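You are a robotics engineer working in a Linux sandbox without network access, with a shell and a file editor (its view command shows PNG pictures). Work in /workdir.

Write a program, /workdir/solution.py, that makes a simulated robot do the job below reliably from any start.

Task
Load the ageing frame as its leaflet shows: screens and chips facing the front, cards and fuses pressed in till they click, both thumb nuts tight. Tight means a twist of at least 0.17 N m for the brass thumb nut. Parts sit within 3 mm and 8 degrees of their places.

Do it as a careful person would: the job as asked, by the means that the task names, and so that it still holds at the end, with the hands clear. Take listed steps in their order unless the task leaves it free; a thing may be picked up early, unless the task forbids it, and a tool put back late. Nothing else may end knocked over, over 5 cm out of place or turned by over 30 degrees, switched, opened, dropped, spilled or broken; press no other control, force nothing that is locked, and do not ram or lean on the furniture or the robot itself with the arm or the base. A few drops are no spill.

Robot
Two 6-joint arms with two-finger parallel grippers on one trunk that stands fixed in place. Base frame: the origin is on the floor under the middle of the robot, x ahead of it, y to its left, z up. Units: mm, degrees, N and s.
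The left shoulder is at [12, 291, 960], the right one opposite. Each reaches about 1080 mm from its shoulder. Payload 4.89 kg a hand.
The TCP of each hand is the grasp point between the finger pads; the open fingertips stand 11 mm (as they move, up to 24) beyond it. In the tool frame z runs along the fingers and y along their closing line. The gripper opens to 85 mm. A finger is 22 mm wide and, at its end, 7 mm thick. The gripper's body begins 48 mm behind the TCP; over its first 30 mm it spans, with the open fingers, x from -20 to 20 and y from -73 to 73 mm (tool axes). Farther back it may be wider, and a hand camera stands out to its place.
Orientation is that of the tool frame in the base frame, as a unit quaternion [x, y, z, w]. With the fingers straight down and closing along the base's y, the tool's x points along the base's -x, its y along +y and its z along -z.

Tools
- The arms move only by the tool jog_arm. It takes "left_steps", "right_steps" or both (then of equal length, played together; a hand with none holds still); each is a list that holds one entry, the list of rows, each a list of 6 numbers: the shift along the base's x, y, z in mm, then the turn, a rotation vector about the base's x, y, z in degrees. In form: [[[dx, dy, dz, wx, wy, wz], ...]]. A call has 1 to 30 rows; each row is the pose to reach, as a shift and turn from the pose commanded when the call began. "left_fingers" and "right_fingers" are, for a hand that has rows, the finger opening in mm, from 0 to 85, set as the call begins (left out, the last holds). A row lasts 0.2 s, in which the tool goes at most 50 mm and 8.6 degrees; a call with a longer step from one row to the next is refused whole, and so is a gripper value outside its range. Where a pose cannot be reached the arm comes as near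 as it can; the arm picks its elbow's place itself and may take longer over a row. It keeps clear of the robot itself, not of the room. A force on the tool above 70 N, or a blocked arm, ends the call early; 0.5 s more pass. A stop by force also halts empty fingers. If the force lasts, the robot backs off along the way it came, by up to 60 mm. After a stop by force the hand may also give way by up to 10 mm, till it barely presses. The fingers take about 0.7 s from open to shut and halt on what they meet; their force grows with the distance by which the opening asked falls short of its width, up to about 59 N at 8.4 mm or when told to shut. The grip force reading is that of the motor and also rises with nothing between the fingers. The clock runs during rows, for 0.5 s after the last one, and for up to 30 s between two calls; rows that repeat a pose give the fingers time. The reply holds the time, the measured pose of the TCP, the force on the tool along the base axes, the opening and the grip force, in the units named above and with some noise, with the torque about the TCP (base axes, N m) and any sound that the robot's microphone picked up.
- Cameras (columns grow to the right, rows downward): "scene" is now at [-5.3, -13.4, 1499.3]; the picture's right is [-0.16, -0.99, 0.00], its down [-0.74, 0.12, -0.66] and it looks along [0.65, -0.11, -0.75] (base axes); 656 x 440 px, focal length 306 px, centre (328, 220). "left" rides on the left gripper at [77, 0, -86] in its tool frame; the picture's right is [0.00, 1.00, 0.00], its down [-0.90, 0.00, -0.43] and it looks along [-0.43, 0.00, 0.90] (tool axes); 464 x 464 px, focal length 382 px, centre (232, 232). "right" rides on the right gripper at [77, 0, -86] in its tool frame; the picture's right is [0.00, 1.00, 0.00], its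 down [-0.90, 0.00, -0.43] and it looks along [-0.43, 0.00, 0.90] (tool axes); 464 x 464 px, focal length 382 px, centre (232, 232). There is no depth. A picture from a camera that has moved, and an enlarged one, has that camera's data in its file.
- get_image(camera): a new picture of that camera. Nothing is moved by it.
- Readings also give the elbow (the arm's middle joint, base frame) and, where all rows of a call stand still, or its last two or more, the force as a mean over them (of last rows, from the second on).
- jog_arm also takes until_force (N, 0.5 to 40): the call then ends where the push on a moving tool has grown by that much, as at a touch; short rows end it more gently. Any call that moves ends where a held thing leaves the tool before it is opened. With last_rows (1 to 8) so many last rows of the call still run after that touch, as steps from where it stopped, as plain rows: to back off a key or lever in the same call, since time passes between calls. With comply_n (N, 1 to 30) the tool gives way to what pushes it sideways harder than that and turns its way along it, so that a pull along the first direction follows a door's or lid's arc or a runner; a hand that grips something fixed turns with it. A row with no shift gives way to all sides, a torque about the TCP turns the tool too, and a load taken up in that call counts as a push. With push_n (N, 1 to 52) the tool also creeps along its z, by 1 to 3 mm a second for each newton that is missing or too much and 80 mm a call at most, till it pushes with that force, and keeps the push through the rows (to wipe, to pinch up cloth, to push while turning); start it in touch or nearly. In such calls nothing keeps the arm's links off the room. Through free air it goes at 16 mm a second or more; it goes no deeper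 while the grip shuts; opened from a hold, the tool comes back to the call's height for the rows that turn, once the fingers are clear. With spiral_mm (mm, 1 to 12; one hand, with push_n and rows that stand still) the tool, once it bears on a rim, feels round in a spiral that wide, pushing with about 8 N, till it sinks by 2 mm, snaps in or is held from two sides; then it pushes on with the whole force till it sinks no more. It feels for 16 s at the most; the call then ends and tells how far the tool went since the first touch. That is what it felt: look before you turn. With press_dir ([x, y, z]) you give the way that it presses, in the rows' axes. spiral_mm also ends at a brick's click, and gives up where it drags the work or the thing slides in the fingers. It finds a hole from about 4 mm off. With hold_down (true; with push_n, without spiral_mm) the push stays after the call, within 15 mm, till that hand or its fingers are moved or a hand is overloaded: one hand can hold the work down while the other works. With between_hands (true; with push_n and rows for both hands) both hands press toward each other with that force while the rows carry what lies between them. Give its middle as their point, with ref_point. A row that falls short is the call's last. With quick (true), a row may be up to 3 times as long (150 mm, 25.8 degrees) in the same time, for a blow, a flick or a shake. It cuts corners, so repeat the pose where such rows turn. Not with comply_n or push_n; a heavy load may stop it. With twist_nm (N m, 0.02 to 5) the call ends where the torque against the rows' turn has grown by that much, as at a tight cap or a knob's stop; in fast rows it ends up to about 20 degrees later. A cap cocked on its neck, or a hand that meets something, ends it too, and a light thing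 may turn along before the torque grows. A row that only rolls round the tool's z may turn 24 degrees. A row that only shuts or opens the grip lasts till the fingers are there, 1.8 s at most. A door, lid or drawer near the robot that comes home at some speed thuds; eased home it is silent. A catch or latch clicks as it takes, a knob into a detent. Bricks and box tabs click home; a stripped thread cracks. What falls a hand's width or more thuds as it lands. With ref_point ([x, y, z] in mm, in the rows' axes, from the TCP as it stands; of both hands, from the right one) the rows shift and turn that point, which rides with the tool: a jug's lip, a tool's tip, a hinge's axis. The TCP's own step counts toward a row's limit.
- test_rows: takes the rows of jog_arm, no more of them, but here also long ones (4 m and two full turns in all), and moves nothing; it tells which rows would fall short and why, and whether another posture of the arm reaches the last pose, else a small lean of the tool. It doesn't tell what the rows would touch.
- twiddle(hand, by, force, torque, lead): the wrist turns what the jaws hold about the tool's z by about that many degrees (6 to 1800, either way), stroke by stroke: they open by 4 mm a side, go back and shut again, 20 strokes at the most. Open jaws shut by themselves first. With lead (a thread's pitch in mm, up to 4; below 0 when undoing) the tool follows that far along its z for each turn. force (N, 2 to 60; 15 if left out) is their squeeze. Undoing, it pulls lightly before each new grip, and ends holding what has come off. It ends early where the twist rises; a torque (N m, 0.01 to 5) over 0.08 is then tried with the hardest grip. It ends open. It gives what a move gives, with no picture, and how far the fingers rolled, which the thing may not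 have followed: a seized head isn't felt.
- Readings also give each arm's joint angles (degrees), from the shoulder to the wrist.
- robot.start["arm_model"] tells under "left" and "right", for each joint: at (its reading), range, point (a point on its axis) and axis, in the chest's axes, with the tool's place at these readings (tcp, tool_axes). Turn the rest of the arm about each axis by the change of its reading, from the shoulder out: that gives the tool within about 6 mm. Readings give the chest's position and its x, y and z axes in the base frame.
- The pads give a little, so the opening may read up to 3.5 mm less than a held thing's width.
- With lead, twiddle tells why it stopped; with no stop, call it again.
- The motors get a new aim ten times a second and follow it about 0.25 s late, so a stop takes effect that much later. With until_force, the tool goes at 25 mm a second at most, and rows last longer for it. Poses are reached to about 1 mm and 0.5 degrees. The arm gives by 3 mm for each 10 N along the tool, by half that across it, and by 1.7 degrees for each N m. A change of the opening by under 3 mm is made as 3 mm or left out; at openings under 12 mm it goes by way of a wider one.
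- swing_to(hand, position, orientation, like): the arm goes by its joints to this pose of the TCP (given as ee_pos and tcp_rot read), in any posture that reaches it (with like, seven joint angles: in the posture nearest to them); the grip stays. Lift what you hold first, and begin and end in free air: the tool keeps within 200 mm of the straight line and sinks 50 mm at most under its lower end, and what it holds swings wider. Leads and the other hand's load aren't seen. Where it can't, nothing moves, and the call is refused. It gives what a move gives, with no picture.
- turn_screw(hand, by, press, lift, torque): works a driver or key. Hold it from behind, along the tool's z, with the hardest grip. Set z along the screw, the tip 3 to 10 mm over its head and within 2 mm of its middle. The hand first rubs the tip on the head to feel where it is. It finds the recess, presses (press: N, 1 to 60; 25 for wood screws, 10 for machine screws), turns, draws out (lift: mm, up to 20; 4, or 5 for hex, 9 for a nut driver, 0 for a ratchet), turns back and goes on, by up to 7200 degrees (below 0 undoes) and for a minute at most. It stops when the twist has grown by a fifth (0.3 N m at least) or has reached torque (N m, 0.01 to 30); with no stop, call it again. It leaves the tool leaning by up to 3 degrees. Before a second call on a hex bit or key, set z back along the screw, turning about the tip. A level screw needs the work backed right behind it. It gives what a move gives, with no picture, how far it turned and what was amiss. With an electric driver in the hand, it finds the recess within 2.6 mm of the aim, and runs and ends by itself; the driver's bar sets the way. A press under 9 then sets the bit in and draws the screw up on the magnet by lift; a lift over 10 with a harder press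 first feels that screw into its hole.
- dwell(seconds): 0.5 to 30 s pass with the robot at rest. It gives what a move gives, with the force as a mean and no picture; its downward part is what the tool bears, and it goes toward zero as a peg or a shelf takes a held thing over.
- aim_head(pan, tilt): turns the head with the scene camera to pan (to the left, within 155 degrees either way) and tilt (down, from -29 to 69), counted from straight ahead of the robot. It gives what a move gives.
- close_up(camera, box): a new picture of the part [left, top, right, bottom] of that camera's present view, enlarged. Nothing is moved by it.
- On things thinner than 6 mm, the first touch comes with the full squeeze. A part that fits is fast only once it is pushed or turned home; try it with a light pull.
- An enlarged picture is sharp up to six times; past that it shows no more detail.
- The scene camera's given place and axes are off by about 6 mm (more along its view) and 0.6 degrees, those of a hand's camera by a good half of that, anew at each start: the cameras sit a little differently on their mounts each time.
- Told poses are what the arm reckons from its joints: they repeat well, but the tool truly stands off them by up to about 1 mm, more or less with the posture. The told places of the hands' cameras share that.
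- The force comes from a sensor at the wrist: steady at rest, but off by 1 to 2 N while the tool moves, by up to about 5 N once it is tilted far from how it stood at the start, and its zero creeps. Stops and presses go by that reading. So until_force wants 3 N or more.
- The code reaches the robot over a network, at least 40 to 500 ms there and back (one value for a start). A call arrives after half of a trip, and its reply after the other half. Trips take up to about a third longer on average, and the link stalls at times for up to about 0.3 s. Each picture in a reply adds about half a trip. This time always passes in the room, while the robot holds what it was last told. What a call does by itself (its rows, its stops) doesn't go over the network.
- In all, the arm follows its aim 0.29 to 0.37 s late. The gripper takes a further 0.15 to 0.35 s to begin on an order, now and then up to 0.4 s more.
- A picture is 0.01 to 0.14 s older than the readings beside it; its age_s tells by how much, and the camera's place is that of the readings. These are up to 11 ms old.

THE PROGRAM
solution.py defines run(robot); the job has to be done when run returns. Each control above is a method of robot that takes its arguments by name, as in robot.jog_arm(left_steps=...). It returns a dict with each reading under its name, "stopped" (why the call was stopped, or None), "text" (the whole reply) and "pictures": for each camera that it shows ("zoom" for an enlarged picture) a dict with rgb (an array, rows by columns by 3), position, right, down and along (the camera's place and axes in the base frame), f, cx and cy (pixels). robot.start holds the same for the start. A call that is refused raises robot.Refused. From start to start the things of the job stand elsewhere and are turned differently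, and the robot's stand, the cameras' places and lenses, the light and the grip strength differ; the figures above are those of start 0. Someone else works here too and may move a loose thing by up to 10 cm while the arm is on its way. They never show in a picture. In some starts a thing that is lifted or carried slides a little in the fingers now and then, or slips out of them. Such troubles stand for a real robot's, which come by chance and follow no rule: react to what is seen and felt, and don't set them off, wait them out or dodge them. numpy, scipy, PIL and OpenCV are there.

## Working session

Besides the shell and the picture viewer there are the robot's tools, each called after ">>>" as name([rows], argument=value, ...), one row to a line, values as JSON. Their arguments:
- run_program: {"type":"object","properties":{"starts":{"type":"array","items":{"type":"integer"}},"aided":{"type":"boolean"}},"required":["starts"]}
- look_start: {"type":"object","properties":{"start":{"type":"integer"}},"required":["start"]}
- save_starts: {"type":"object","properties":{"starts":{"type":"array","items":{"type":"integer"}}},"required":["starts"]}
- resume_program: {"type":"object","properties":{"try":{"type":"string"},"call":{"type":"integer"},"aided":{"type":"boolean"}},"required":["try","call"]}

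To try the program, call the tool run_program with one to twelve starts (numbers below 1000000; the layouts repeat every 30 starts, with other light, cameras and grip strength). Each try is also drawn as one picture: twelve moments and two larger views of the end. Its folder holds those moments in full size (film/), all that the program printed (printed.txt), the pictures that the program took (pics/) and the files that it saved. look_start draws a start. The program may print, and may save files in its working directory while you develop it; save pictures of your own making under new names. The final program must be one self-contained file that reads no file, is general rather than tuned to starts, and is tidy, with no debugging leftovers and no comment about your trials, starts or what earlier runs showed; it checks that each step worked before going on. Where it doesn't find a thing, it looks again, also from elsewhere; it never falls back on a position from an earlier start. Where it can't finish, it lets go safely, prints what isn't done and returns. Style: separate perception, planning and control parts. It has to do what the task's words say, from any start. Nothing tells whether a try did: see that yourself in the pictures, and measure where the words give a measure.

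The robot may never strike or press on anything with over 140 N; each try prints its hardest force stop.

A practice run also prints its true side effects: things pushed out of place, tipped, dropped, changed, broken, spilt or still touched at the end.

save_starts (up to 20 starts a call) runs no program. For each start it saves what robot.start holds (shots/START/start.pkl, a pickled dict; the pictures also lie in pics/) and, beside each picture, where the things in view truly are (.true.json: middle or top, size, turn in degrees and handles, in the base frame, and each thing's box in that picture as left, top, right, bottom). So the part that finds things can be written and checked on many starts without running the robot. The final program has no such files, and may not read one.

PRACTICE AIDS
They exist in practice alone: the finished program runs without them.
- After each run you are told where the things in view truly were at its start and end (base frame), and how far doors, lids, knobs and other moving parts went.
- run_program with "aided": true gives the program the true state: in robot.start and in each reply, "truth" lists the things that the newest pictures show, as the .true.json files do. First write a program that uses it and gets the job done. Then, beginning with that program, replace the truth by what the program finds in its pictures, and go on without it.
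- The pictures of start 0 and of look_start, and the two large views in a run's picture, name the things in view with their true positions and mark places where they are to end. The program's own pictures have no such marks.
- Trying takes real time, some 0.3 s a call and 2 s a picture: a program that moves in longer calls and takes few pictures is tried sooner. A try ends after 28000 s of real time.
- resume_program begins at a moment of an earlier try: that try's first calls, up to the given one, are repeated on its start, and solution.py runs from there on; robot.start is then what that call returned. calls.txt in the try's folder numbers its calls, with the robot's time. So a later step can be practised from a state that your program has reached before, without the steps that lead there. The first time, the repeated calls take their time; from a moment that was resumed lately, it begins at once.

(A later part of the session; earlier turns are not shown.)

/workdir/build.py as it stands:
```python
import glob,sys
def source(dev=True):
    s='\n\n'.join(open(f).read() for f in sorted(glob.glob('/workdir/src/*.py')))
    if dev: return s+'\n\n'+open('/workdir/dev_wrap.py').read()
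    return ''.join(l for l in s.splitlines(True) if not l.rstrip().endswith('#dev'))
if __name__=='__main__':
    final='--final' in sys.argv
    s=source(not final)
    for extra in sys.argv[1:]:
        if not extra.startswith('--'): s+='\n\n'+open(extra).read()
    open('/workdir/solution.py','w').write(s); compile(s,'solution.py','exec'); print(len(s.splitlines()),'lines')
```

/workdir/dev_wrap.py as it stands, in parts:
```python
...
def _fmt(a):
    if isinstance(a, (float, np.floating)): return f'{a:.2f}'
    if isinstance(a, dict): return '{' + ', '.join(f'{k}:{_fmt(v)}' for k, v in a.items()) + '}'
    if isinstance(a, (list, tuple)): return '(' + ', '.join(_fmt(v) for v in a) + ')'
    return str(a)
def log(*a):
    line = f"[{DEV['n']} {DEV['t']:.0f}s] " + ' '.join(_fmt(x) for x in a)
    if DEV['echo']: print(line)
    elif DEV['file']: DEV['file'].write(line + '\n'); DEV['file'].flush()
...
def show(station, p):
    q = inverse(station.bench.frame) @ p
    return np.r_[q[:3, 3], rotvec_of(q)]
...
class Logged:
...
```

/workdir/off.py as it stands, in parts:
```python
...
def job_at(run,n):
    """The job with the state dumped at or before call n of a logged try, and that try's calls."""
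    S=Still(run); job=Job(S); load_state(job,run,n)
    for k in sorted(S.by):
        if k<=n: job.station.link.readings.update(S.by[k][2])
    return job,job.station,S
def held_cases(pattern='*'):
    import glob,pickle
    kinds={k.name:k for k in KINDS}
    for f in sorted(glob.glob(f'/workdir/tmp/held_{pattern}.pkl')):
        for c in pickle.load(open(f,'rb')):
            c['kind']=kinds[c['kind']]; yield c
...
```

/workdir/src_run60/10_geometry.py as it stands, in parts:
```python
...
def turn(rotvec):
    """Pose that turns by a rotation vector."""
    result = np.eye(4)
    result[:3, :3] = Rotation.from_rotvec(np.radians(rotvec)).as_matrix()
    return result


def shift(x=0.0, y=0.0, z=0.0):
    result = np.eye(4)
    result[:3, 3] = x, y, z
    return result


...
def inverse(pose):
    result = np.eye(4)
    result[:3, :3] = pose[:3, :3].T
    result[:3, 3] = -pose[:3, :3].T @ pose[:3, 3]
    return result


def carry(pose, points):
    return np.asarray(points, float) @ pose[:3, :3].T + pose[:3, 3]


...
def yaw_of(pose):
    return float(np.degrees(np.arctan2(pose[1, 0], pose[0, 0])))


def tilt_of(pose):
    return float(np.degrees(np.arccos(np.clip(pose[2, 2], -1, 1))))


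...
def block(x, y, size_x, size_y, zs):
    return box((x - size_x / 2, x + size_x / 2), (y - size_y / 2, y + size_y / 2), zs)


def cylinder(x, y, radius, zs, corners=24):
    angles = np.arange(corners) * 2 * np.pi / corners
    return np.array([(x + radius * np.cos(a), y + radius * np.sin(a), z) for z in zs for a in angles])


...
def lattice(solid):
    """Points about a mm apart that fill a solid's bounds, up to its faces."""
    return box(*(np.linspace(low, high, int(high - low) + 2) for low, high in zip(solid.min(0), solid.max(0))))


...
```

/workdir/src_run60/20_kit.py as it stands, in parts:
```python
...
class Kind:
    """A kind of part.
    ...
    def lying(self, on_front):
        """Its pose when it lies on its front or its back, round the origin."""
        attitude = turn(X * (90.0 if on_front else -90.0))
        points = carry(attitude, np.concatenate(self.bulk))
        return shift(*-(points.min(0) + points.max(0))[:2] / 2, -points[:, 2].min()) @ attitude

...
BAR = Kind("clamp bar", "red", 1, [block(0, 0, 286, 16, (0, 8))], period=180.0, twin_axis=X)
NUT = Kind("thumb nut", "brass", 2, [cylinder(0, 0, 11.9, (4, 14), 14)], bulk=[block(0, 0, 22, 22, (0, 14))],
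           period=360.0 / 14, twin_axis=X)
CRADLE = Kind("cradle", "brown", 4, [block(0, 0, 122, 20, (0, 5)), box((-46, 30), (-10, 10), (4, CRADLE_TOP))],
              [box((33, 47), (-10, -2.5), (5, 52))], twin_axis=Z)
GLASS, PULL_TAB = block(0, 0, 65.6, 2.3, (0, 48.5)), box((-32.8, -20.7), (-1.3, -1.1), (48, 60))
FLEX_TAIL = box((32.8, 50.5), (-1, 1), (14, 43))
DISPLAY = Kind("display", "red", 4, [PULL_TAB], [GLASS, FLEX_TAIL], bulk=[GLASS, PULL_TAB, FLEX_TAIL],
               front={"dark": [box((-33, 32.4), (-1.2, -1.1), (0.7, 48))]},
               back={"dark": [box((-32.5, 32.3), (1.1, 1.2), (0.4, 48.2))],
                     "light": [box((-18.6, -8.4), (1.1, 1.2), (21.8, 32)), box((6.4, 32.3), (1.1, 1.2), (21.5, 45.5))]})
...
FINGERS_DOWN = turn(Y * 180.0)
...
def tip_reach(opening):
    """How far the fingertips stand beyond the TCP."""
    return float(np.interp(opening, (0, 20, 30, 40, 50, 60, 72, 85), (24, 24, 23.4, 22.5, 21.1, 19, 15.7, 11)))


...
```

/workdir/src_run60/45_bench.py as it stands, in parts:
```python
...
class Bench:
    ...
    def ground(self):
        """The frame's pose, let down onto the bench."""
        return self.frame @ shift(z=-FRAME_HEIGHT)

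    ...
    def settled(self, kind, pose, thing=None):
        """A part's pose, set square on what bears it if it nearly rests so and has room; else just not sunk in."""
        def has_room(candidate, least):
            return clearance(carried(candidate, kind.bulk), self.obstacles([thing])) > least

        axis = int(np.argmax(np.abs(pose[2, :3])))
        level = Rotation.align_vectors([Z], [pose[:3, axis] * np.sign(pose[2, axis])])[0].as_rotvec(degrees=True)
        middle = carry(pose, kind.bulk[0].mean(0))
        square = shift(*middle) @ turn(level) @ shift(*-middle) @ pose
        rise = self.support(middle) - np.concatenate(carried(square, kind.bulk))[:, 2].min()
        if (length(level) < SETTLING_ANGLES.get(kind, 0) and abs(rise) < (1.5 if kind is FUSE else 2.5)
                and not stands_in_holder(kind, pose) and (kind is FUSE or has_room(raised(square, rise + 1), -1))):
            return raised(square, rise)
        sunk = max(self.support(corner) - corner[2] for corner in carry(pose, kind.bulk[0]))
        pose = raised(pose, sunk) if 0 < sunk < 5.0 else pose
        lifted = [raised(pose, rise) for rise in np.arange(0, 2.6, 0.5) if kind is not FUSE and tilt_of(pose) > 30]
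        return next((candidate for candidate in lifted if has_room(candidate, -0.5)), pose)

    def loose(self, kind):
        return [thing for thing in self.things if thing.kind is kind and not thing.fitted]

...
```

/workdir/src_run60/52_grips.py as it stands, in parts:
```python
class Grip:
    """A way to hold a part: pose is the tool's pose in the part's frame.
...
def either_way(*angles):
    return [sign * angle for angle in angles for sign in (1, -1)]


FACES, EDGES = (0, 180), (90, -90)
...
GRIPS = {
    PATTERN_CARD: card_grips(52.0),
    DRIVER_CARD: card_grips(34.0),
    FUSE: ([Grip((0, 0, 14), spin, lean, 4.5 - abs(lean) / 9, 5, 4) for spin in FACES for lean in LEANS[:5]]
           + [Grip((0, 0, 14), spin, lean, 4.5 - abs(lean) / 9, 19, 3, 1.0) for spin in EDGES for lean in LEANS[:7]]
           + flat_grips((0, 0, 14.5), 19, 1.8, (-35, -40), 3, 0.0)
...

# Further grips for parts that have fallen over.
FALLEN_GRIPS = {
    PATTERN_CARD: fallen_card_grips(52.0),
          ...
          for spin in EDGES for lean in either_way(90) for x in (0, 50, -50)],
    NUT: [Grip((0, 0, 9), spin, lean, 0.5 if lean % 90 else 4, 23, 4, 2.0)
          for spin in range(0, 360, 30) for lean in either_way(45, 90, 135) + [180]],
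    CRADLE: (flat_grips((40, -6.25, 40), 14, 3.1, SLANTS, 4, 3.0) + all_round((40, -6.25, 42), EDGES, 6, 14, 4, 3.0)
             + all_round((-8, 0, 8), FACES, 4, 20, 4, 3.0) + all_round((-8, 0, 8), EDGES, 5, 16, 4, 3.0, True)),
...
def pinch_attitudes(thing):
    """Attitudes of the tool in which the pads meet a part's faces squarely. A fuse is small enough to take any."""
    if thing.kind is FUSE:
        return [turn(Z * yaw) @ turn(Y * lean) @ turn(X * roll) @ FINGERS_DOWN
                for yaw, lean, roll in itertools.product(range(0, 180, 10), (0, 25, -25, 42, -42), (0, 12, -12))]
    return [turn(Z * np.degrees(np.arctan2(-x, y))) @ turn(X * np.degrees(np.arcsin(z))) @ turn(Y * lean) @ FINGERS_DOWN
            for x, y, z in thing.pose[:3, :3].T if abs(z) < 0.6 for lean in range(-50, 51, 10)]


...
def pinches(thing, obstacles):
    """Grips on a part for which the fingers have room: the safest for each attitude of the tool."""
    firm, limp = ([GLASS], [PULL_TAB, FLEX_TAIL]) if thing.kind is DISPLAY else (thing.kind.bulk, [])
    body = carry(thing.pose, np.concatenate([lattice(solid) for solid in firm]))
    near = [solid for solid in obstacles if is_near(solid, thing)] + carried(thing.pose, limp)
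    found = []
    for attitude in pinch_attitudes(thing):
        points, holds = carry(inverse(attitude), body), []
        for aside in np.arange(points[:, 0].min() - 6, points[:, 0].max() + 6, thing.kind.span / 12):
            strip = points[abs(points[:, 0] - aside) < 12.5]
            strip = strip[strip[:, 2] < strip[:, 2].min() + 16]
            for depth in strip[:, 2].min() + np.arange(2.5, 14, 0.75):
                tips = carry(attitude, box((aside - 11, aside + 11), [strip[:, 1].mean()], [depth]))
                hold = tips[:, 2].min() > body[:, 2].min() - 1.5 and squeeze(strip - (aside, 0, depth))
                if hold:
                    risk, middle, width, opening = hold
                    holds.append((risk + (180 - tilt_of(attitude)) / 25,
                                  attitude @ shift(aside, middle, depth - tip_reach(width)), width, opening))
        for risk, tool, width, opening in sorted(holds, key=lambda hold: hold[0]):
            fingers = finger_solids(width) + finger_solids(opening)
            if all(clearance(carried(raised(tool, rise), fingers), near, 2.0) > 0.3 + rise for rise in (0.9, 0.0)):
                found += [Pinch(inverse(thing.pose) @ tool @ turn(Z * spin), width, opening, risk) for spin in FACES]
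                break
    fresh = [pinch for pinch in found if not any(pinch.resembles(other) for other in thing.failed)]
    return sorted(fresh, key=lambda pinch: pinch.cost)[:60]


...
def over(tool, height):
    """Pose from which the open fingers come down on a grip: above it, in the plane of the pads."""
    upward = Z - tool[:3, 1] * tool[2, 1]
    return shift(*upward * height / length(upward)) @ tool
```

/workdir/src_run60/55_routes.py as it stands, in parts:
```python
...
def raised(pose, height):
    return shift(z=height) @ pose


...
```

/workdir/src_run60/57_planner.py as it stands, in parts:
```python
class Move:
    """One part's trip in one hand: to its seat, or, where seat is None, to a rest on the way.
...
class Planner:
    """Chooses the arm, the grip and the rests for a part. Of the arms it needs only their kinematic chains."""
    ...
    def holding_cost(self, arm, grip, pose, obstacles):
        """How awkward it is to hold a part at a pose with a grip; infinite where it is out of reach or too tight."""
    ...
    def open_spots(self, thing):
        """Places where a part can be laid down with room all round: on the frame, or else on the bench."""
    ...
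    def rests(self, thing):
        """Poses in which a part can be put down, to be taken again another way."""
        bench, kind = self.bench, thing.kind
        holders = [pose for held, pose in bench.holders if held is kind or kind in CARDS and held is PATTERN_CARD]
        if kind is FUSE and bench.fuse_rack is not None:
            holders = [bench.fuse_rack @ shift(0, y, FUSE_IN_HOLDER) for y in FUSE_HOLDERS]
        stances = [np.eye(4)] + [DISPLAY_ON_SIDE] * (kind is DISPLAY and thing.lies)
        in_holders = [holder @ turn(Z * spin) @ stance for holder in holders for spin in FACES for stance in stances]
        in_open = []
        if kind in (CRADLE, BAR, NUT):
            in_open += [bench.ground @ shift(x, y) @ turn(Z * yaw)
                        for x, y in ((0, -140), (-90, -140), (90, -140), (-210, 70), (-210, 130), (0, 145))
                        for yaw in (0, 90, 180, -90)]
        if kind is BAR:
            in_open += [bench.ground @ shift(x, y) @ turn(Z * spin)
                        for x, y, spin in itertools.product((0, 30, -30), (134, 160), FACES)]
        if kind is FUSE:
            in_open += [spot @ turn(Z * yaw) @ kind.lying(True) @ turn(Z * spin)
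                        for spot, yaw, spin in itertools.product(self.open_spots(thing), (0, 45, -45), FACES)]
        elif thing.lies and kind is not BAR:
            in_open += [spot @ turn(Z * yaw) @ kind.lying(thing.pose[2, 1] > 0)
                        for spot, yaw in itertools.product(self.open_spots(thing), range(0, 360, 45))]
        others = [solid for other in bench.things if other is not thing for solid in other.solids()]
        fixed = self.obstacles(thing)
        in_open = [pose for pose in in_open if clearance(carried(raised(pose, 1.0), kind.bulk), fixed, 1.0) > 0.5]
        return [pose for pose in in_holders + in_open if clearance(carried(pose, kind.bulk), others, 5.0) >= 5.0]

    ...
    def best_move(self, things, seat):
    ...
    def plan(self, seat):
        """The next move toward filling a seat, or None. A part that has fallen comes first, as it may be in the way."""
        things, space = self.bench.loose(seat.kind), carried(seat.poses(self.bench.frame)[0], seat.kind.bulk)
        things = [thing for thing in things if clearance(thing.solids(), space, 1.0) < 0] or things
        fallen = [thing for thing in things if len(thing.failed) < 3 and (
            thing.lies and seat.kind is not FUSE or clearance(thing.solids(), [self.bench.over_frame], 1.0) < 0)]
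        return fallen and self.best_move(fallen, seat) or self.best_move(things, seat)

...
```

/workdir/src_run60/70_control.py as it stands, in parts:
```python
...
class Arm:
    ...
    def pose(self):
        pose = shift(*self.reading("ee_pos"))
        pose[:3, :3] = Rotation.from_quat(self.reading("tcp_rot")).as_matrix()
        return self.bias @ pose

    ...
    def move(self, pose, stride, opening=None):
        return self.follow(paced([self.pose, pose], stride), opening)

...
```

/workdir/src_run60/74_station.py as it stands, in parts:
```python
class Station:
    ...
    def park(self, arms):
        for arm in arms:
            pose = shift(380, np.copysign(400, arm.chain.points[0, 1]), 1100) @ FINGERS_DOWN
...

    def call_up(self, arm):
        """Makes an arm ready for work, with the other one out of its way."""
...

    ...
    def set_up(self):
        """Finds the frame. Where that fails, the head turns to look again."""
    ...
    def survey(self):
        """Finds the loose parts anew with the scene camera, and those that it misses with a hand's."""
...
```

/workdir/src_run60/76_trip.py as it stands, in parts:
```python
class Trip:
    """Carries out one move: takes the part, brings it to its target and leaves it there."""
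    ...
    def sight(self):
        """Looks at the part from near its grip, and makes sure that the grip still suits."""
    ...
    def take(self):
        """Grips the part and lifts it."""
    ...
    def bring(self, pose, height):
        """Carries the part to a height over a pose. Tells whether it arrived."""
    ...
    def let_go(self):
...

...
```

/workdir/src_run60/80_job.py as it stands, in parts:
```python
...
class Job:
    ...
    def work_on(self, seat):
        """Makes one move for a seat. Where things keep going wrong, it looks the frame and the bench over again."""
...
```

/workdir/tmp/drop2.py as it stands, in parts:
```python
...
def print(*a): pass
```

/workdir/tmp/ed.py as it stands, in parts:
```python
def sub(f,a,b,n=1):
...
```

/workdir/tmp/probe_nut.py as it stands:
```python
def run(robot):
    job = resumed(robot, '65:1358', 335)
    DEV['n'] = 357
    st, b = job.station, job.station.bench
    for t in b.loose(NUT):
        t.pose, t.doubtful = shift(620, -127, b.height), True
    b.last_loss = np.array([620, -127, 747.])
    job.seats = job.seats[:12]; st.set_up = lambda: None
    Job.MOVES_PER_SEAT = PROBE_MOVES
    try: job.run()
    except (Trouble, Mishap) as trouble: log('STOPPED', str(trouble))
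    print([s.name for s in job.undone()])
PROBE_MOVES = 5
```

```bash
cd /workdir && cat > tmp/e70.py <<'EOF'
import sys; sys.path.insert(0,'/workdir/tmp')
from ed import *
sub('52_grips.py','''    """Attitudes of the tool in which the pads meet a part's faces squarely. A fuse is small enough to take any."""
''','''    """Attitudes of the tool in which the pads meet a part's faces or rim squarely. A fuse is small and takes any."""
''')
sub('52_grips.py','''    return [turn(Z * np.degrees(np.arctan2(-x, y))) @ turn(X * np.degrees(np.arcsin(z))) @ turn(Y * lean) @ FINGERS_DOWN
            for x, y, z in thing.pose[:3, :3].T if abs(z) < 0.6 for lean in range(-50, 51, 10)]
''','''    normals = [turn(Z * angle)[:3, 0] for angle in range(0, 180, 15 if thing.kind is NUT else 90)] + [Z]
    return [turn(Z * np.degrees(np.arctan2(-x, y))) @ turn(X * np.degrees(np.arcsin(z))) @ turn(Y * lean) @ FINGERS_DOWN
            for x, y, z in normals @ thing.pose[:3, :3].T if abs(z) < 0.6 for lean in range(-50, 51, 10)]


def firm_points(kind):
    """A point for each mm of what the pads can hold a part by."""
    if kind is NUT:
        points = lattice(NUT_HEAD)
        return points[np.hypot(points[:, 0], points[:, 1]) < NUT_RADIUS]
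    return np.concatenate([lattice(solid) for solid in ([GLASS] if kind is DISPLAY else kind.bulk)])
''')
sub('52_grips.py','''    firm, limp = ([GLASS], [PULL_TAB, FLEX_TAIL]) if thing.kind is DISPLAY else (thing.kind.bulk, [])
    body = carry(thing.pose, np.concatenate([lattice(solid) for solid in firm]))
''','''    body = carry(thing.pose, firm_points(thing.kind))
    limp = [PULL_TAB, FLEX_TAIL] if thing.kind is DISPLAY else []
''')
sub('20_kit.py','''NUT = Kind("thumb nut", "brass", 2, [cylinder(0, 0, 11.9, (4, 14), 14)], bulk=[block(0, 0, 22, 22, (0, 14))],
           period=360.0 / 14, twin_axis=X)
''','''NUT_RADIUS = 11.9
NUT_HEAD = cylinder(0, 0, NUT_RADIUS, (4, 14), 14)
NUT = Kind("thumb nut", "brass", 2, [NUT_HEAD], bulk=[block(0, 0, 22, 22, (0, 14))], period=360.0 / 14, twin_axis=X)
''')
EOF
python3 tmp/e70.py && cat > tmp/t70.py <<'EOF'
exec(open('/workdir/off.py').read())
import time
job,st,S=job_at('67:1358',361)
b=st.bench; seat=[s for s in job.seats if not s.thing][0]; print(seat.name)
t=b.loose(NUT)[0]
def go(name,local):
    t.pose=local; t.doubtful=False; t.failed=[]; t.cramped=False
    for k in range(5):
        t0=time.time(); m=st.planner.plan(seat); t0=time.time()-t0
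        if m is None: print(name,'NONE'); return
        tool=inverse(b.frame)@t.pose@m.grip.pose; tips=carry(t.pose@m.grip.pose,Z*tip_reach(m.grip.width))
        c=carry(inverse(t.pose@m.grip.pose),carry(t.pose,(0,0,9)))
        print(name,k,'seat' if m.seat else ('rest',show(st,m.target).round()),m.makeshift,_fmt(m.grip.label),round(m.cost,1),'closing',tool[:3,1].round(2),'along',tool[:3,2].round(2),'nut in tool',c.round(1),f'{t0:.0f}s',flush=True)
        t.pose=b.settled(NUT,m.target,t); t.cramped=False
        if m.seat: return
p0=t.pose.copy()
go('as was',p0)
for yaw in (7,22,40):
    go(f'down {yaw}',b.ground@shift(-33,-104.8,14)@turn(X*180)@turn(Z*yaw))
go('up',b.ground@shift(-33,-104.8,0)@turn(Z*20))
go('side face to wall',b.ground@shift(-33,-107.2,11.8)@turn(X*-90)@turn(Z*20))
go('side rim to wall',b.ground@shift(-33,-105,11.8)@turn(Y*90)@turn(Z*20))
EOF
python3 tmp/t70.py 2>&1 | cut -c1-260
```

```text
Traceback (most recent call last):
  File "/workdir/tmp/t70.py", line 3, in <module>
    job,st,S=job_at('67:1358',361)
             ~~~~~~^^^^^^^^^^^^^^^
  File "<string>", line 40, in job_at
  File "<string>", line 13, in __init__
  File "/workdir/replay.py", line 21, in full
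    r=dict(r); r['pictures']={k:picture(p) for k,p in r['pictures'].items()}; return r
                                ~~~~~~~^^^
  File "/workdir/replay.py", line 19, in picture
    p=dict(p); p['rgb']=np.array(Image.open(p['file']).convert('RGB')); return p
                                 ~~~~~~~~~~^^^^^^^^^^^
FileNotFoundError: [Errno 2] No such file or directory: '/workdir/runs/067_start1358/pics/000_zoom.png'
```

```bash
cd /workdir && sed -i "s/^job,st,S=job_at('67:1358',361)/job,st,S=job_at('65:1358',335); load_state(job,'67:1358',361)/" tmp/t70.py && python3 tmp/t70.py 2>&1 | cut -c1-260
```

```text
Still running in the background as job /tmp/bash_jobs.1000/6f0183e6f862 (pid 21201).
```

```bash
cd /workdir; cat /tmp/bash_jobs.1000/6f0183e6f862/stdout; top -bn1 | head -12
```

```text
top - 07:41:52 up 1 day,  8:54,  0 users,  load average: 1.06, 0.98, 0.73
Tasks: 84 total, 2 running, 82 sleep, 0 d-sleep, 0 stopped, 0 zombie
%Cpu(s): 51.2 us,  0.0 sy,  0.0 ni, 46.3 id,  0.0 wa,  0.0 hi,  0.0 si,  2.4 st 
MiB Mem :   3984.7 total,   3428.3 free,    479.9 used,    366.7 buff/cache     
MiB Swap:      0.0 total,      0.0 free,      0.0 used.   3504.8 avail Mem 

  PID USER      PR  NI    VIRT    RES    SHR S  %CPU  %MEM     TIME+ COMMAND
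21204 agent     20   0  515544 122724  48356 R  98.5   3.0   9:39.01 python3.13
20571 root      20   0       0      0      0 I   4.9   0.0   0:00.64 kworker/0+
    1 root      10 -10   70100  16288   9960 S   0.0   0.4  16:07.13 process_a+
    2 root      20   0       0      0      0 S   0.0   0.0   0:00.06 kthreadd
    3 root      20   0       0      0      0 S   0.0   0.0   0:00.00 pool_work+
```

```bash
cd /workdir && kill 21204; sleep 2; cat /tmp/bash_jobs.1000/6f0183e6f862/stdout
```

```text
thumb nut 2
as was 0 ('rest', array([ 60., -45.,  15., 165.,  70.,  -1.])) True (pinch, 23.56, 28.56, 1.11) 1.1 closing [-1.   -0.02  0.01] along [-0.01 -0.   -1.  ] nut in tool [-7.4  0.  19.7] 41s
as was 1 ('rest', array([  60.,  -45.,   14., -166.,  -71.,    0.])) True (pinch, 21.82, 26.82, 0.44) 0.5 closing [-0.69 -0.72  0.  ] along [ 0. -0. -1.] nut in tool [-4.1 -0.  19.6] 36s
as was 2 ('rest', array([  60.,  -45.,   14., -166.,  -71.,    0.])) True (pinch, 21.82, 26.82, 0.44) 0.5 closing [-0.69 -0.72  0.  ] along [ 0. -0. -1.] nut in tool [-4.1  0.  19.6] 37s
as was 3 ('rest', array([  60.,  -45.,   14., -166.,  -71.,    0.])) True (pinch, 21.82, 26.82, 0.44) 0.5 closing [-0.69 -0.72  0.  ] along [ 0. -0. -1.] nut in tool [-4.1  0.  19.6] 36s
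as was 4 ('rest', array([  60.,  -45.,   14., -166.,  -71.,    0.])) True (pinch, 21.82, 26.82, 0.44) 0.5 closing [-0.69 -0.72  0.  ] along [ 0. -0. -1.] nut in tool [-4.1 -0.  19.6] 37s
down 7 0 ('rest', array([-53., -45.,  11.,  69., -69., -69.])) False (pinch, 21.82, 26.82, 3.76) 38.6 closing [-0.99  0.12 -0.  ] along [ 0.06  0.5  -0.87] nut in tool [-0.6 -0.  25.5] 39s
down 7 1 ('rest', array([ -90., -140.,  -28.,    0.,    0.,  180.])) False ((0, 0, 9), 270, -45, 4, , , 0.00) 18.0 closing [-0. -1. -0.] along [ 0.71 -0.   -0.71] nut in tool [ 0.   0.  23.3] 10s
down 7 2 seat False ((0, 0, 4.50), 240, 0, 5, , , 0.00) 0.0 closing [-0.87  0.5   0.  ] along [ 0.  0. -1.] nut in tool [ 0.   0.  19.3] 0s
down 22 0 ('rest', array([ 60., -45.,  14., 177., -34.,   0.])) True (pinch, 23.19, 28.19, 0.60) 0.7 closing [-0.99 -0.14  0.  ] along [-0.  0. -1.] nut in tool [-4.8  0.  19.6] 39s
down 22 1 ('rest', array([ 60., -45.,  14., 177., -34.,  -0.])) True (pinch, 21.82, 26.82, 0.44) 0.5 closing [-0.93  0.37  0.  ] along [-0. -0. -1.] nut in tool [-4.1  0.  19.6] 38s
down 22 2 ('rest', array([ 60., -45.,  14., 177., -34.,  -0.])) True (pinch, 21.82, 26.82, 0.44) 0.5 closing [-0.93  0.37  0.  ] along [-0. -0. -1.] nut in tool [-4.1 -0.  19.6] 37s
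down 22 3 ('rest', array([ 60., -45.,  14., 177., -34.,  -0.])) True (pinch, 21.82, 26.82, 0.44) 0.5 closing [-0.93  0.37  0.  ] along [-0. -0. -1.] nut in tool [-4.1  0.  19.6] 35s
down 22 4 ('rest', array([ 60., -45.,  14., 177., -34.,  -0.])) True (pinch, 21.82, 26.82, 0.44) 0.5 closing [-0.93  0.37  0.  ] along [-0. -0. -1.] nut in tool [-4.1  0.  19.6] 36s
down 40 0 ('rest', array([ 60., -45.,  14., 169., -62.,   0.])) True (pinch, 23.19, 28.19, 0.60) 0.9 closing [-0.98  0.17 -0.  ] along [ 0.  0. -1.] nut in tool [-4.8 -0.  19.6] 42s
down 40 1 ('rest', array([ 60., -45.,  14., 169., -62.,   0.])) True (pinch, 21.82, 26.82, 0.44) 0.4 closing [-0.77  0.64 -0.  ] along [-0. -0. -1.] nut in tool [-4.1 -0.  19.6] 39s
down 40 2 ('rest', array([  60.,  -45.,   14., -169.,   62.,   -0.])) True (pinch, 21.82, 26.82, 0.44) 0.4 closing [-0.77  0.64 -0.  ] along [-0. -0. -1.] nut in tool [-4.1 -0.  19.6] 39s
down 40 3 ('rest', array([  60.,  -45.,   14., -169.,   62.,   -0.])) True (pinch, 21.82, 26.82, 0.44) 0.4 closing [-0.77  0.64 -0.  ] along [-0. -0. -1.] nut in tool [-4.1 -0.  19.6] 36s
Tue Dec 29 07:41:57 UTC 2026
```

```bash
cd /workdir && sed -n 215,262p src/40_finding.py && cat > tmp/e71.py <<'EOF'
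import sys; sys.path.insert(0,'/workdir/tmp')
from ed import *
sub('52_grips.py','''    NUT: [Grip((0, 0, 9), spin, lean, 0.5 if lean % 90 else 4, 23, 4, 2.0)
          for spin in range(0, 360, 30) for lean in either_way(45, 90, 135) + [180]],
''','''    NUT: [Grip((0, 0, 9), spin, lean, 0.5 if lean % 90 else 4, 23, 4, 2.0)
          for spin in range(0, 360, 30) for lean in either_way(45, 90, 135) + [180]] + NUT_TIPPING_GRIPS,
''')
sub('52_grips.py','''# Further grips for parts that have fallen over.
''','''# Grips that take a nut which lies upside down and can set it on its rim: the fingertips clear the surface both ways.
NUT_TIPPING_GRIPS = [Grip((0, 0, 9), spin, side * lean, bite, 23, 4, cost, side * aside)
                     for spin in FACES + EDGES for side in (1, -1)
                     for lean, bite, aside, cost in ((125, 0.6, 6.3, 0.0), (135, -0.7, 4.4, 2.0))]

# Further grips for parts that have fallen over.
''')
sub('45_bench.py','''        axis = int(np.argmax(np.abs(pose[2, :3])))
''','''        if kind is NUT and tilt_of(pose) > 150:
            pose = pose @ turn(Z * (yaw_of(pose) - yaw_of(self.frame)))
        axis = int(np.argmax(np.abs(pose[2, :3])))
''')
sub('45_bench.py','''        """A part's pose, set square on what bears it if it nearly rests so and has room; else just not sunk in."""
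''','''        """A part's pose, set square on what bears it if it nearly rests so and has room; else just not sunk in.

        A nut is round, so one that lies upside down counts as square with the frame.
        """
''')
sub('57_planner.py','''        elif thing.lies and kind is not BAR:
''','''        elif kind is NUT and tilt_of(thing.pose) > 150:
            in_open += [spot @ turn(Z * yaw) @ kind.lying(True) @ turn(Z * spin)
                        for spot, yaw, spin in itertools.product(self.open_spots(thing), *[FACES + EDGES] * 2)]
        elif thing.lies and kind is not BAR:
''')
EOF
python3 tmp/e71.py && cat > tmp/t71.py <<'EOF'
exec(open('/workdir/off.py').read())
for g in NUT_TIPPING_GRIPS[:4]:
    t=tip_reach(23); print(g.label, carry(g.pose,np.array([(11,0,t),(-11,0,t)])).round(1).tolist())
print(NUT.lying(True).round(1))
EOF
timeout 60 python3 tmp/t71.py
```

```text
def facing(view, kind, pose, hiding):
    """How well a picture shows what tells a part from its twin: a cradle's post, a card's chip, a fuse's blades."""
    hiding = hiding + carried(pose, kind.bulk[:1])
    if kind is CRADLE:
        post = carry(pose, filling(kind.plain[0], (4, 3, 12)))
        seen = view.sees(post, hiding + carried(pose, kind.coloured))
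        return -brightness(view, post) - 4 * np.mean((sample(view.cue(kind.cue), view.project(post)) > 0.4) & seen)
    if kind in CARDS:
        eye, points = carry(inverse(pose), view.eye), carry(pose, filling(CARD_CHIP))
        bare = np.where(sample(view.cue(kind.cue), view.project(points)) > 0.3, 0.5, -0.5) * view.sees(points, hiding)
        return bare.mean() * np.clip(4 * eye[1] / length(eye), -1, 1) ** 3
    if kind is BAR:
        return pose[2, 2]
    if kind is NUT:
        collar = carry(pose, cylinder(0, 0, 4, [2], 8))
        shown = np.mean((sample(view.cue(kind.cue), view.project(collar)) - 0.5) * view.sees(collar))
        return pose[2, 2] + shown - 3 * (clearance([carry(pose, block(0, 0, 8, 8, (0, 4)))], hiding[:-1], 1.0) < -2)
    across, sides = np.arange(-10, 10.1, 0.25), np.unique(np.array(FUSE_BLADES)[..., 0])
    points = carry(pose, box(across, [0], (1.5, 2.5, 3.5, 4.5)))
    if view.sees(points, hiding).mean() < 0.5:
        return 0.0
    levels = sample(view.cue("light"), view.project(points)).reshape(len(across), -1)
    steps = np.log(ndimage.maximum_filter1d(np.abs(np.median(levels[4:] - levels[:-4], axis=1)), 3) / 0.06 + 0.33)
    blades = carry(pose, np.concatenate([filling(blade) for blade in FUSE_BLADES]))
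    on_body = np.mean((sample(view.cue(kind.cue), view.project(blades)) > 0.9) & view.sees(blades, hiding))
    return max(np.interp(sides + aside, across[2:-2], steps).mean() for aside in np.arange(-2, 2.1, 0.25)) - 4 * on_body


def told_from_twin(views, kind, rough, spread, hiding):
    """Fits a part near a rough pose, either way round."""
    pivot = placed(carry(rough, kind.middle), yaw_of(rough))
    first, second = (refine_part(views, kind, pose, pivot, spread, hiding) for pose in (rough, rough @ kind.twin))
    lead = np.nansum([facing(view, kind, second.pose, hiding) - facing(view, kind, first.pose, hiding)
                      for view in views])
    log('facing', kind.name, lead, first.support, second.support, [(facing(v, kind, first.pose, hiding), facing(v, kind, second.pose, hiding)) for v in views])  #dev
    return second if lead + second.support - first.support > 0 else first


def resting_pose(views, kind, rough, hiding):
    """Exact pose of a part that rests somewhere. Two views also give its slant."""
    upright = tilt_of(rough) < 45
    spread = (5, 5, 0.2, 0.2, 0.2, 6) if upright else (5, 5, 0.5, 3, 3, 8)
    if kind in HOLDERS and upright:
        spread = (5, 5, 0.2, 2.5, 0.5, 1.5)
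    if len(views) > 1:
        spread = (5, 5, 3, 10, 10, 8)
    elif kind is CRADLE or kind is FUSE and not upright:
        return told_from_twin(views, kind, rough, spread, hiding)
((0, 0, 9), 0, 125, 4, '', '', 0.0) [[9.4, 0.0, 23.5], [-3.2, 0.0, 5.5]]
((0, 0, 9), 0, 135, 4, '', '', 0.0) [[11.4, 0.0, 19.4], [-4.2, 0.0, 3.8]]
((0, 0, 9), 0, -125, 4, '', '', 0.0) [[3.2, 0.0, 5.5], [-9.4, 0.0, 23.5]]
((0, 0, 9), 0, -135, 4, '', '', 0.0) [[4.2, 0.0, 3.8], [-11.4, 0.0, 19.4]]
[[ 1.  0.  0.  0.]
 [ 0.  0. -1.  7.]
 [ 0.  1.  0. 11.]
 [ 0.  0.  0.  1.]]
```

```bash
cd /workdir && sed -i 's/bite, 23, 4, cost, side \* aside)/bite, 23, 4, cost, -side * aside)/' src/52_grips.py && timeout 60 python3 tmp/t71.py | head -4; sed -n 262,275p src/40_finding.py; python3 - <<'EOF'
s=open('/workdir/tmp/t70.py').read()
s=s[:s.index('p0=t.pose')]+'''
p0=t.pose.copy()
cases={'was':p0,'open':b.ground@shift(-33,-150,14)@turn(X*180)@turn(Z*20),'up':b.ground@shift(-33,-104.8,0)@turn(Z*45),
 'back':b.ground@shift(60,104.8,14)@turn(X*180)@turn(Z*20),'top':b.frame@shift(100,-45,14)@turn(X*180),
 'face':b.ground@shift(-33,-107.2,11.8)@turn(X*-90),'rim':b.ground@shift(-33,-105,11.8)@turn(Y*90)}
for n in sys.argv[1:]: go(n,b.settled(NUT,cases[n],t))
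'''
open('/workdir/tmp/t70.py','w').write(s)
EOF
(timeout 150 python3 tmp/t70.py was open top > tmp/o1.txt 2>&1 &  timeout 150 python3 tmp/t70.py up face rim back > tmp/o2.txt 2>&1; wait); cut -c1-250 tmp/o1.txt tmp/o2.txt
```

```text
((0, 0, 9), 0, 125, 4, '', '', 0.0) [[2.2, 0.0, 13.2], [-10.4, 0.0, -4.8]]
((0, 0, 9), 0, 135, 4, '', '', 0.0) [[5.2, 0.0, 13.2], [-10.4, 0.0, -2.4]]
((0, 0, 9), 0, -125, 4, '', '', 0.0) [[10.4, 0.0, -4.8], [-2.2, 0.0, 13.2]]
((0, 0, 9), 0, -135, 4, '', '', 0.0) [[10.4, 0.0, -2.4], [-5.2, 0.0, 13.2]]
        return told_from_twin(views, kind, rough, spread, hiding)
    return refine_part(views, kind, rough, placed(carry(rough, kind.middle), yaw_of(rough)), spread, hiding)


def held_pose(views, kind, tool, held, width, hiding):
    """Pose of a part between the pads: about where it was taken, unless it shows to have slid in their plane.

    views are the hand's picture and the scene's. Each camera's place is corrected a little along with it.
    """
    pivot, pose = tool @ shift(z=tip_reach(width) - 5), tool @ held
    places = [view.pose for view in views]

    def camera(values, view):
        k = views.index(view)
thumb nut 2
was 0 ('rest', array([ 53., -45.,  11.,  69.,  69.,  69.])) False ((0, 0, 9), -90, -125, 4, , , 0.00) 34.8 closing [ 1.  0. -0.] along [-0.    0.82 -0.57] nut in tool [-6.3  0.  23.2] 16s
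was 1 ('rest', array([ -90., -140.,  -28.,    0.,    0.,  180.])) False ((0, 0, 9), 270, -45, 4, , , 0.00) 17.8 closing [ 0.  1. -0.] along [-0.71  0.   -0.71] nut in tool [ 0.   0.  23.3] 11s
was 2 seat False ((0, 0, 4.50), 240, 0, 5, , , 0.00) 0.0 closing [-0.87  0.5   0.  ] along [ 0.  0. -1.] nut in tool [ 0.   0.  19.3] 0s
open 0 ('rest', array([ 53., -45.,  11.,  69.,  69.,  69.])) False ((0, 0, 9), -90, -125, 4, , , 0.00) 33.5 closing [ 1. -0. -0.] along [ 0.    0.82 -0.57] nut in tool [-6.3  0.  23.2] 17s
open 1 ('rest', array([ -90., -140.,  -28.,    0.,    0.,  180.])) False ((0, 0, 9), 270, -45, 4, , , 0.00) 17.8 closing [ 0.  1. -0.] along [-0.71  0.   -0.71] nut in tool [ 0.   0.  23.3] 12s
open 2 seat False ((0, 0, 4.50), 240, 0, 5, , , 0.00) 0.0 closing [-0.87  0.5   0.  ] along [ 0.  0. -1.] nut in tool [ 0.   0.  19.3] 0s
top 0 ('rest', array([ 53., -45.,  11.,   0.,  90.,   0.])) False ((0, 0, 9), 0, -125, 4, , , 0.00) 33.5 closing [ 0. -1.  0.] along [ 0.82 -0.   -0.57] nut in tool [-6.3  0.  23.2] 15s
top 1 ('rest', array([ -90., -140.,  -28.,    0.,    0.,   90.])) False ((0, 0, 9), 0, -45, 4, , , 0.00) 17.8 closing [0. 1. 0.] along [-0.71  0.   -0.71] nut in tool [-0.   0.  23.3] 13s
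top 2 seat False ((0, 0, 4.50), 330, 0, 5, , , 0.00) 0.0 closing [-0.87  0.5   0.  ] along [ 0.  0. -1.] nut in tool [-0.   0.  19.3] 0s
thumb nut 2
up 0 ('rest', array([  90., -140.,  -28.,    0.,    0.,    0.])) False (pinch, 23.56, 28.56, 1.02) 7.7 closing [-1.  0.  0.] along [ 0.  0. -1.] nut in tool [-1.7 -0.  18.8] 47s
up 1 seat False ((0, 0, 4.50), 60, 0, 5, , , 0.00) 0.0 closing [-0.87  0.5   0.  ] along [ 0.  0. -1.] nut in tool [ 0.   0.  19.3] 0s
face 0 ('rest', array([  65.,  -40.,   11.,  -42., -101.,  101.])) False ((0, 0, 9), -90, 125, 4, , , 0.00) 31.6 closing [ 1. -0. -0.] along [-0.    0.57 -0.82] nut in tool [ 6.3  0.  23.2] 12s
face 1 ('rest', array([ -90., -140.,  -28.,    0.,    0.,  180.])) False ((0, 0, 9), 270, 45, 4, , , 0.00) 17.7 closing [-0.71  0.71  0.  ] along [ 0.5   0.5  -0.71] nut in tool [ 0.   0.  23.3] 11s
face 2 seat False ((0, 0, 4.50), 240, 0, 5, , , 0.00) 0.0 closing [-0.87  0.5   0.  ] along [ 0.  0. -1.] nut in tool [ 0.   0.  19.3] 0s
rim 0 ('rest', array([ 54., -45.,  10.,   0.,  57.,   0.])) True (pinch, 10.00, 15.00, 0.27) 7.3 closing [-1. -0. -0.] along [ 0. -0. -1.] nut in tool [-1.1  0.  21.2] 34s
rim 1 ('rest', array([ -90., -140.,  -28.,    0.,    0.,  -90.])) False ((0, 0, 9), 180, 45, 4, , , 0.00) 13.7 closing [ 0. -1.  0.] along [-0.21  0.   -0.98] nut in tool [-0.   0.  23.3] 12s
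rim 2 seat False ((0, 0, 4.50), 150, 0, 5, , , 0.00) 0.0 closing [-0.87  0.5   0.  ] along [ 0.  0. -1.] nut in tool [ 0.   0.  19.3] 0s
```

```bash
cd /workdir && sed -i 's/^PROBE_MOVES = 5/PROBE_MOVES = 12/' tmp/probe_nut.py && python3 build.py tmp/probe_nut.py
```

```text
2766 lines
```

>>> resume_program(try="064_start1358", call=357, aided=true)

```text
start 1358: the program ran to its end; ended at 1304 s after 72 calls; force stops 0; side effects: none; picture: runs/068_start1358/film.png
truly, at the start (base frame, mm): brown module cradle middle [572.0, 109.0, 766.0], turned -36.0 degrees; burn-in display middle [458.0, -14.0, 774.0], turned -45.0 degrees; brown module cradle middle [592.0, 165.0, 766.0], turned -51.0 degrees; burn-in display middle [482.0, 10.0, 774.0], turned -45.0 degrees; brown module cradle middle [643.0, 199.0, 766.0], turned -50.0 degrees; burn-in display middle [506.0, 34.0, 774.0], turned -45.0 degrees; brown module cradle middle [732.0, 299.0, 766.0], turned 102.0 degrees; burn-in display middle [530.0, 58.0, 774.0], turned -45.0 degrees; red clamp bar middle [810.0, 15.0, 744.0], turned -42.0 degrees; purple blade fuse middle [763.0, -319.0, 755.0], turned -45.0 degrees; green driver card middle [883.0, -217.0, 766.0], turned -45.0 degrees; purple blade fuse middle [851.0, -337.0, 743.0], turned 168.0 degrees; green driver card middle [907.0, -193.0, 766.0], turned -45.0 degrees; purple blade fuse middle [811.0, -271.0, 755.0], turned -45.0 degrees; green driver card middle [955.0, -145.0, 766.0], turned -45.0 degrees; purple blade fuse middle [835.0, -247.0, 755.0], turned -45.0 degrees
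truly, at the end (base frame, mm): brown module cradle middle [572.0, 109.0, 766.0], turned -36.0 degrees; burn-in display middle [458.0, -14.0, 774.0], turned -45.0 degrees; brown module cradle middle [592.0, 165.0, 766.0], turned -51.0 degrees; burn-in display middle [482.0, 10.0, 774.0], turned -45.0 degrees; brown module cradle middle [643.0, 199.0, 766.0], turned -50.0 degrees; burn-in display middle [506.0, 34.0, 774.0], turned -45.0 degrees; brown module cradle middle [732.0, 299.0, 766.0], turned 102.0 degrees; burn-in display middle [530.0, 58.0, 774.0], turned -45.0 degrees; red clamp bar middle [765.0, -35.0, 817.0], turned -45.0 degrees; purple blade fuse middle [713.0, -40.0, 779.0], turned -45.0 degrees; green driver card middle [742.0, -12.0, 790.0], turned -45.0 degrees; purple blade fuse middle [807.0, -134.0, 779.0], turned 135.0 degrees; green driver card middle [773.0, -43.0, 790.0], turned -45.0 degrees; purple blade fuse middle [745.0, -72.0, 779.0], turned -45.0 degrees; green driver card middle [804.0, -74.0, 790.0], turned -45.0 degrees; purple blade fuse middle [776.0, -103.0, 779.0], turned -45.0 degrees
[]
```

```bash
cd /workdir; cut -c1-230 runs/068_start1358/log.txt | grep -v "settle\|  >\|any pose\|facing" | head -70
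```

```text
[361 960s] study thumb nut 2 [ -33.01 -104.65  -14.1   165.14   69.99   -0.91] 0.96 220.00 ()
[361 960s] MOVE thumb nut 2 (rest, [ 53.   -45.    11.    69.28  69.28  69.28]) right ((0, 0, 9), -90, -125, 4, , , 0.00) 34.81 from [ -33.05 -104.75  -14.   -180.     -0.     -0.  ]
[363 981s] inspect thumb nut 2 [ -33.32 -103.97  -13.88 -179.96    0.01   -1.07] moved [ 0.35  0.74  0.12 -0.45 -0.51 -0.01] 1.00 182.00
[363 981s]   together [-0.13  0.3   0.82 -0.05 -0.58  0.03] 0.94 395.00
[370 993s] take -0.31 23.60 [0.45 0.16 0.62] [-0.01  0.03 -0.01]
[374 1002s]   as taken [ 0.02  0.    0.02 -0.04  0.02 -0.01 -0.06  0.    0.    0.  ] 0.00 112.00 -39.20
[374 1002s]   slid [ 1.89 -0.    2.34  0.23  0.23  0.03  0.31  0.01  0.    0.  ] 1.00 113.00 59.34
[374 1002s] in hand [ 1.89 -0.    2.34  0.23  0.23  0.03  0.31  0.01  0.    0.  ] 1.00 113.00 truth ()
[375 1006s] above [ 52.78 -44.99  23.33  69.13  69.57  69.35]
[377 1010s] contact [ 53.04 -45.09  11.05  68.99  69.48  69.36]
[383 1030s] study thumb nut 2 [  53.1   -45.58   10.83 -113.46   24.81 -114.32] 0.80 199.00 ()
[385 1038s] study thumb nut 3 [ 53.06 -45.45  10.87   0.96  89.91   0.56] 0.81 301.00 ()
[385 1038s] MOVE thumb nut 2 (rest, [ -90. -140.  -28.    0.    0.   90.]) right ((0, 0, 9), 0, -45, 4, , , 0.00) 17.80 from [ 53.06 -45.45  11.     0.2   90.    -0.2 ]
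[387 1063s] inspect thumb nut 3 [ 52.46 -45.47  11.03  -0.13  89.89  -0.64] moved [-0.44  0.4   0.03 -0.42  0.27 -0.08] 0.82 169.00
[387 1063s]   together [-0.25  0.09  0.34  0.08  1.32  0.47] 0.81 470.00
[394 1075s] take 0.68 22.00 [-0.21 -0.19  0.75] [-0.01 -0.03  0.16]
[398 1084s]   as taken [ 0.16 -0.    0.05 -0.04 -0.    0.01  0.03  0.01 -0.05 -0.09] 0.22 100.00 -16.42
[398 1084s]   slid [ 1.75 -0.    4.35 -0.07 -1.26  0.01 -0.02  0.01 -0.02  0.01] 0.72 101.00 24.28
[398 1084s] in hand [ 1.75 -0.    4.35 -0.07 -1.26  0.01 -0.02  0.01 -0.02  0.01] 0.72 101.00 truth ()
[399 1088s] above [ -89.82 -140.04  -15.75   -0.      0.04   89.89]
[401 1092s] contact [ -89.62 -139.48  -30.67    0.15   -0.2    89.8 ]
[403 1096s] MOVE thumb nut 2 seat right ((0, 0, 4.50), 330, 0, 5, , , 0.00) 0.05 from [ -89.62 -139.48  -27.95    0.15   -0.2    89.8 ]
[405 1099s] inspect thumb nut 0 [ -89.05 -142.4   -27.93    0.15   -0.2    89.91] moved [-1.66 -2.46  0.02 -0.    0.    0.12] 0.98 148.00
[412 1112s] take 0.15 23.60 [0.07 0.03 0.25] [-0.11 -0.01 -0.06]
[416 1118s]   as taken [-0.2  -0.   -0.24  0.12 -0.13 -0.01  0.2  -0.03 -0.02  0.09] 0.84 123.00 44.44
[416 1118s]   slid [ 0.23 -0.   -0.94  0.09 -0.8  -0.01  0.21 -0.    0.01 -0.09] 0.82 123.00 51.73
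[416 1118s] in hand [ 0.23 -0.   -0.94  0.09 -0.8  -0.01  0.21 -0.    0.01 -0.09] 0.82 123.00 truth ()
[418 1124s] above [133.22  63.23  71.15  -0.08  -0.16  90.09]
[420 1128s] contact [133.15  63.3   59.35  -0.08  -0.16  90.09]
[421 1195s] twiddle None 3.40 [132.98  63.25  57.05  -1.81  -0.29 -69.55]
[422 1258s] twiddle None 0.90 [133.38  63.39  54.85  -0.65   0.23 -70.06]
[423 1292s] twiddle the twist at the wrist rose to the torque asked for 0.35 [132.74  63.04  54.35   0.37  -0.56  62.17]
[427 1299s] seated [133.32  63.21  53.09   0.04   0.04  90.  ] 0.83 ()
[429 1304s] reversed? blue pattern card -0.59
[429 1304s] review pattern card [-0.46 -0.24 -0.19 -0.18  0.3  -0.  ] 0.89 27.00
[429 1304s] reversed? green driver card -0.81
[429 1304s] review driver card 1 [-0.37 -0.28 -0.15 -0.21  0.23  0.04] 0.91 23.00
[429 1304s] reversed? green driver card -0.85
[429 1304s] review driver card 2 [-0.28 -0.17 -0.12 -0.1   0.17  0.03] 0.86 22.00
[429 1304s] reversed? green driver card -0.74
[429 1304s] review driver card 3 [-0.53 -0.05 -0.61  0.    0.29  0.19] 0.95 22.00
[429 1304s] reversed? green driver card -0.70
[429 1304s] review driver card 4 [-0.59  0.03 -0.51  0.08  0.48  0.02] 0.91 22.00
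[429 1304s] review fuse 1 [ 0.09  0.06  0.07 -0.02  0.02  0.01] 0.89 18.00
[429 1304s] review fuse 2 [ 0.37 -0.17  0.65 -0.17  0.19  0.07] 0.89 18.00
[429 1304s] review fuse 3 [ 0.12 -0.04  0.1  -0.01  0.    0.01] 0.89 18.00
[429 1304s] review fuse 4 [ 0.12 -0.04  0.11 -0.02  0.01  0.02] 0.89 18.00
[429 1304s] review clamp bar [-0.02 -0.25 -0.03  0.23  0.31  0.12] 0.99 31.00
[429 1304s] review thumb nut 1 [ 0.23 -0.39  0.15 -0.   -0.    0.  ] 0.90 30.00
[429 1304s] review thumb nut 2 [ 0.04 -0.09  0.05  0.02  0.03 -0.01] 0.86 28.00
```

```bash
cd /workdir && cat > tmp/drop3.py <<'EOF'
class Upright(Exception): pass
def run(robot):
    began = time.time()
    robot = Logged(robot); job = Job(robot); st = job.station
    rng = np.random.default_rng(int(robot.start['pictures']['scene']['rgb'].astype(int).sum()))
    st.set_up(); st.survey(); b = st.bench
    seat = [s for s in job.seats if s.kind is NUT][0]
    trip_run = Trip.run
    def guarded(trip):
        if trip.seat: raise Upright
        trip_run(trip)
    Trip.run = guarded
    def tumble():
        thing = min(b.loose(NUT), key=lambda t: (t.lies, t is not last[0])); last[0] = thing
        obstacles = st.planner.obstacles(thing); arm = st.arms[0]
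        plain = rng.random() < .2
        grips = GRIPS[NUT] if plain else [Grip((0, 0, 9), spin, lean, .5, 23, 4) for spin in range(0, 360, 30) for lean in (55, -55)] + [Grip((0, 0, 9), spin, lean, .5, 23, 4) for spin in range(0, 360, 30) for lean in (45, -45)]
        costs = [st.planner.holding_cost(arm, g, thing.pose, obstacles) for g in grips]
        if min(costs) == np.inf: log('NO TUMBLE GRIP'); return False
        grip = grips[int(np.argmin(costs))]
        for _ in range(400):
            where = rng.choice(['front', 'front', 'top', 'back'])
            x = rng.uniform(-120, 120)
            if plain: spot, tip = b.ground @ shift(x, -105.2, 1.5), 0
            else:
                spot = {'front': b.ground @ shift(x, rng.uniform(-116, -108), 32), 'top': b.frame @ shift(x, rng.uniform(-60, 0), 35), 'back': b.ground @ shift(x, rng.uniform(108, 116), 32)}[where]
                tip = rng.choice([104, -104])
            tool = thing.pose @ grip.pose
            pose = turn(Z * rng.uniform(0, 360)) @ turn(tool[:3, 1] * tip) @ shift(*-thing.pose[:3, 3]) @ thing.pose
            target = shift(*spot[:3, 3] - carry(pose, (0, 0, 0 if plain else 9))) @ pose
            if st.planner.holding_cost(arm, grip, target, obstacles) < np.inf: break
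        else: log('NO TUMBLE SPOT'); return True
        trip = Trip(st, Move(thing, arm, grip, target, None, 0))
        st.call_up(arm); trip.sight(); trip.take()
        trip.bring(target, 25); arm.move(target @ inverse(trip.held), 5)
        log('TUMBLE', 'plain' if plain else where, show(st, trip.part))
        thing.pose = trip.part; trip.let_go(); arm.move(raised(arm.pose, 40), 10)
        thing.doubtful = True; b.last_loss = thing.middle
        for other in b.loose(NUT):
            other.failed = [None] * 50 * (other is not thing)
        return True
    last = [None]
    plan = Planner.plan
    def only_tumbled(planner, seat):
        things = [t for t in b.loose(NUT) if len(t.failed) < 50]
        return planner.best_move(things, seat) if things else None
    Planner.plan = only_tumbled
    while time.time() - began < 780:
        try:
            if not tumble(): break
        except Mishap as m: log('TUMBLE MISHAP', str(m))
        seat.moves = seat.mishaps = 0
        try:
            while time.time() - began < 960: job.work_on(seat)
            log('TIME UP'); break
        except Upright: log('DONE', seat.moves)
        except Trouble as t: log('FAILED', str(t)); break
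        except Exception: log('FAILED', traceback.format_exc()); break
    st.park(st.arms)
def print(*a): pass
EOF
python3 build.py tmp/drop3.py
```

```text
2813 lines
```

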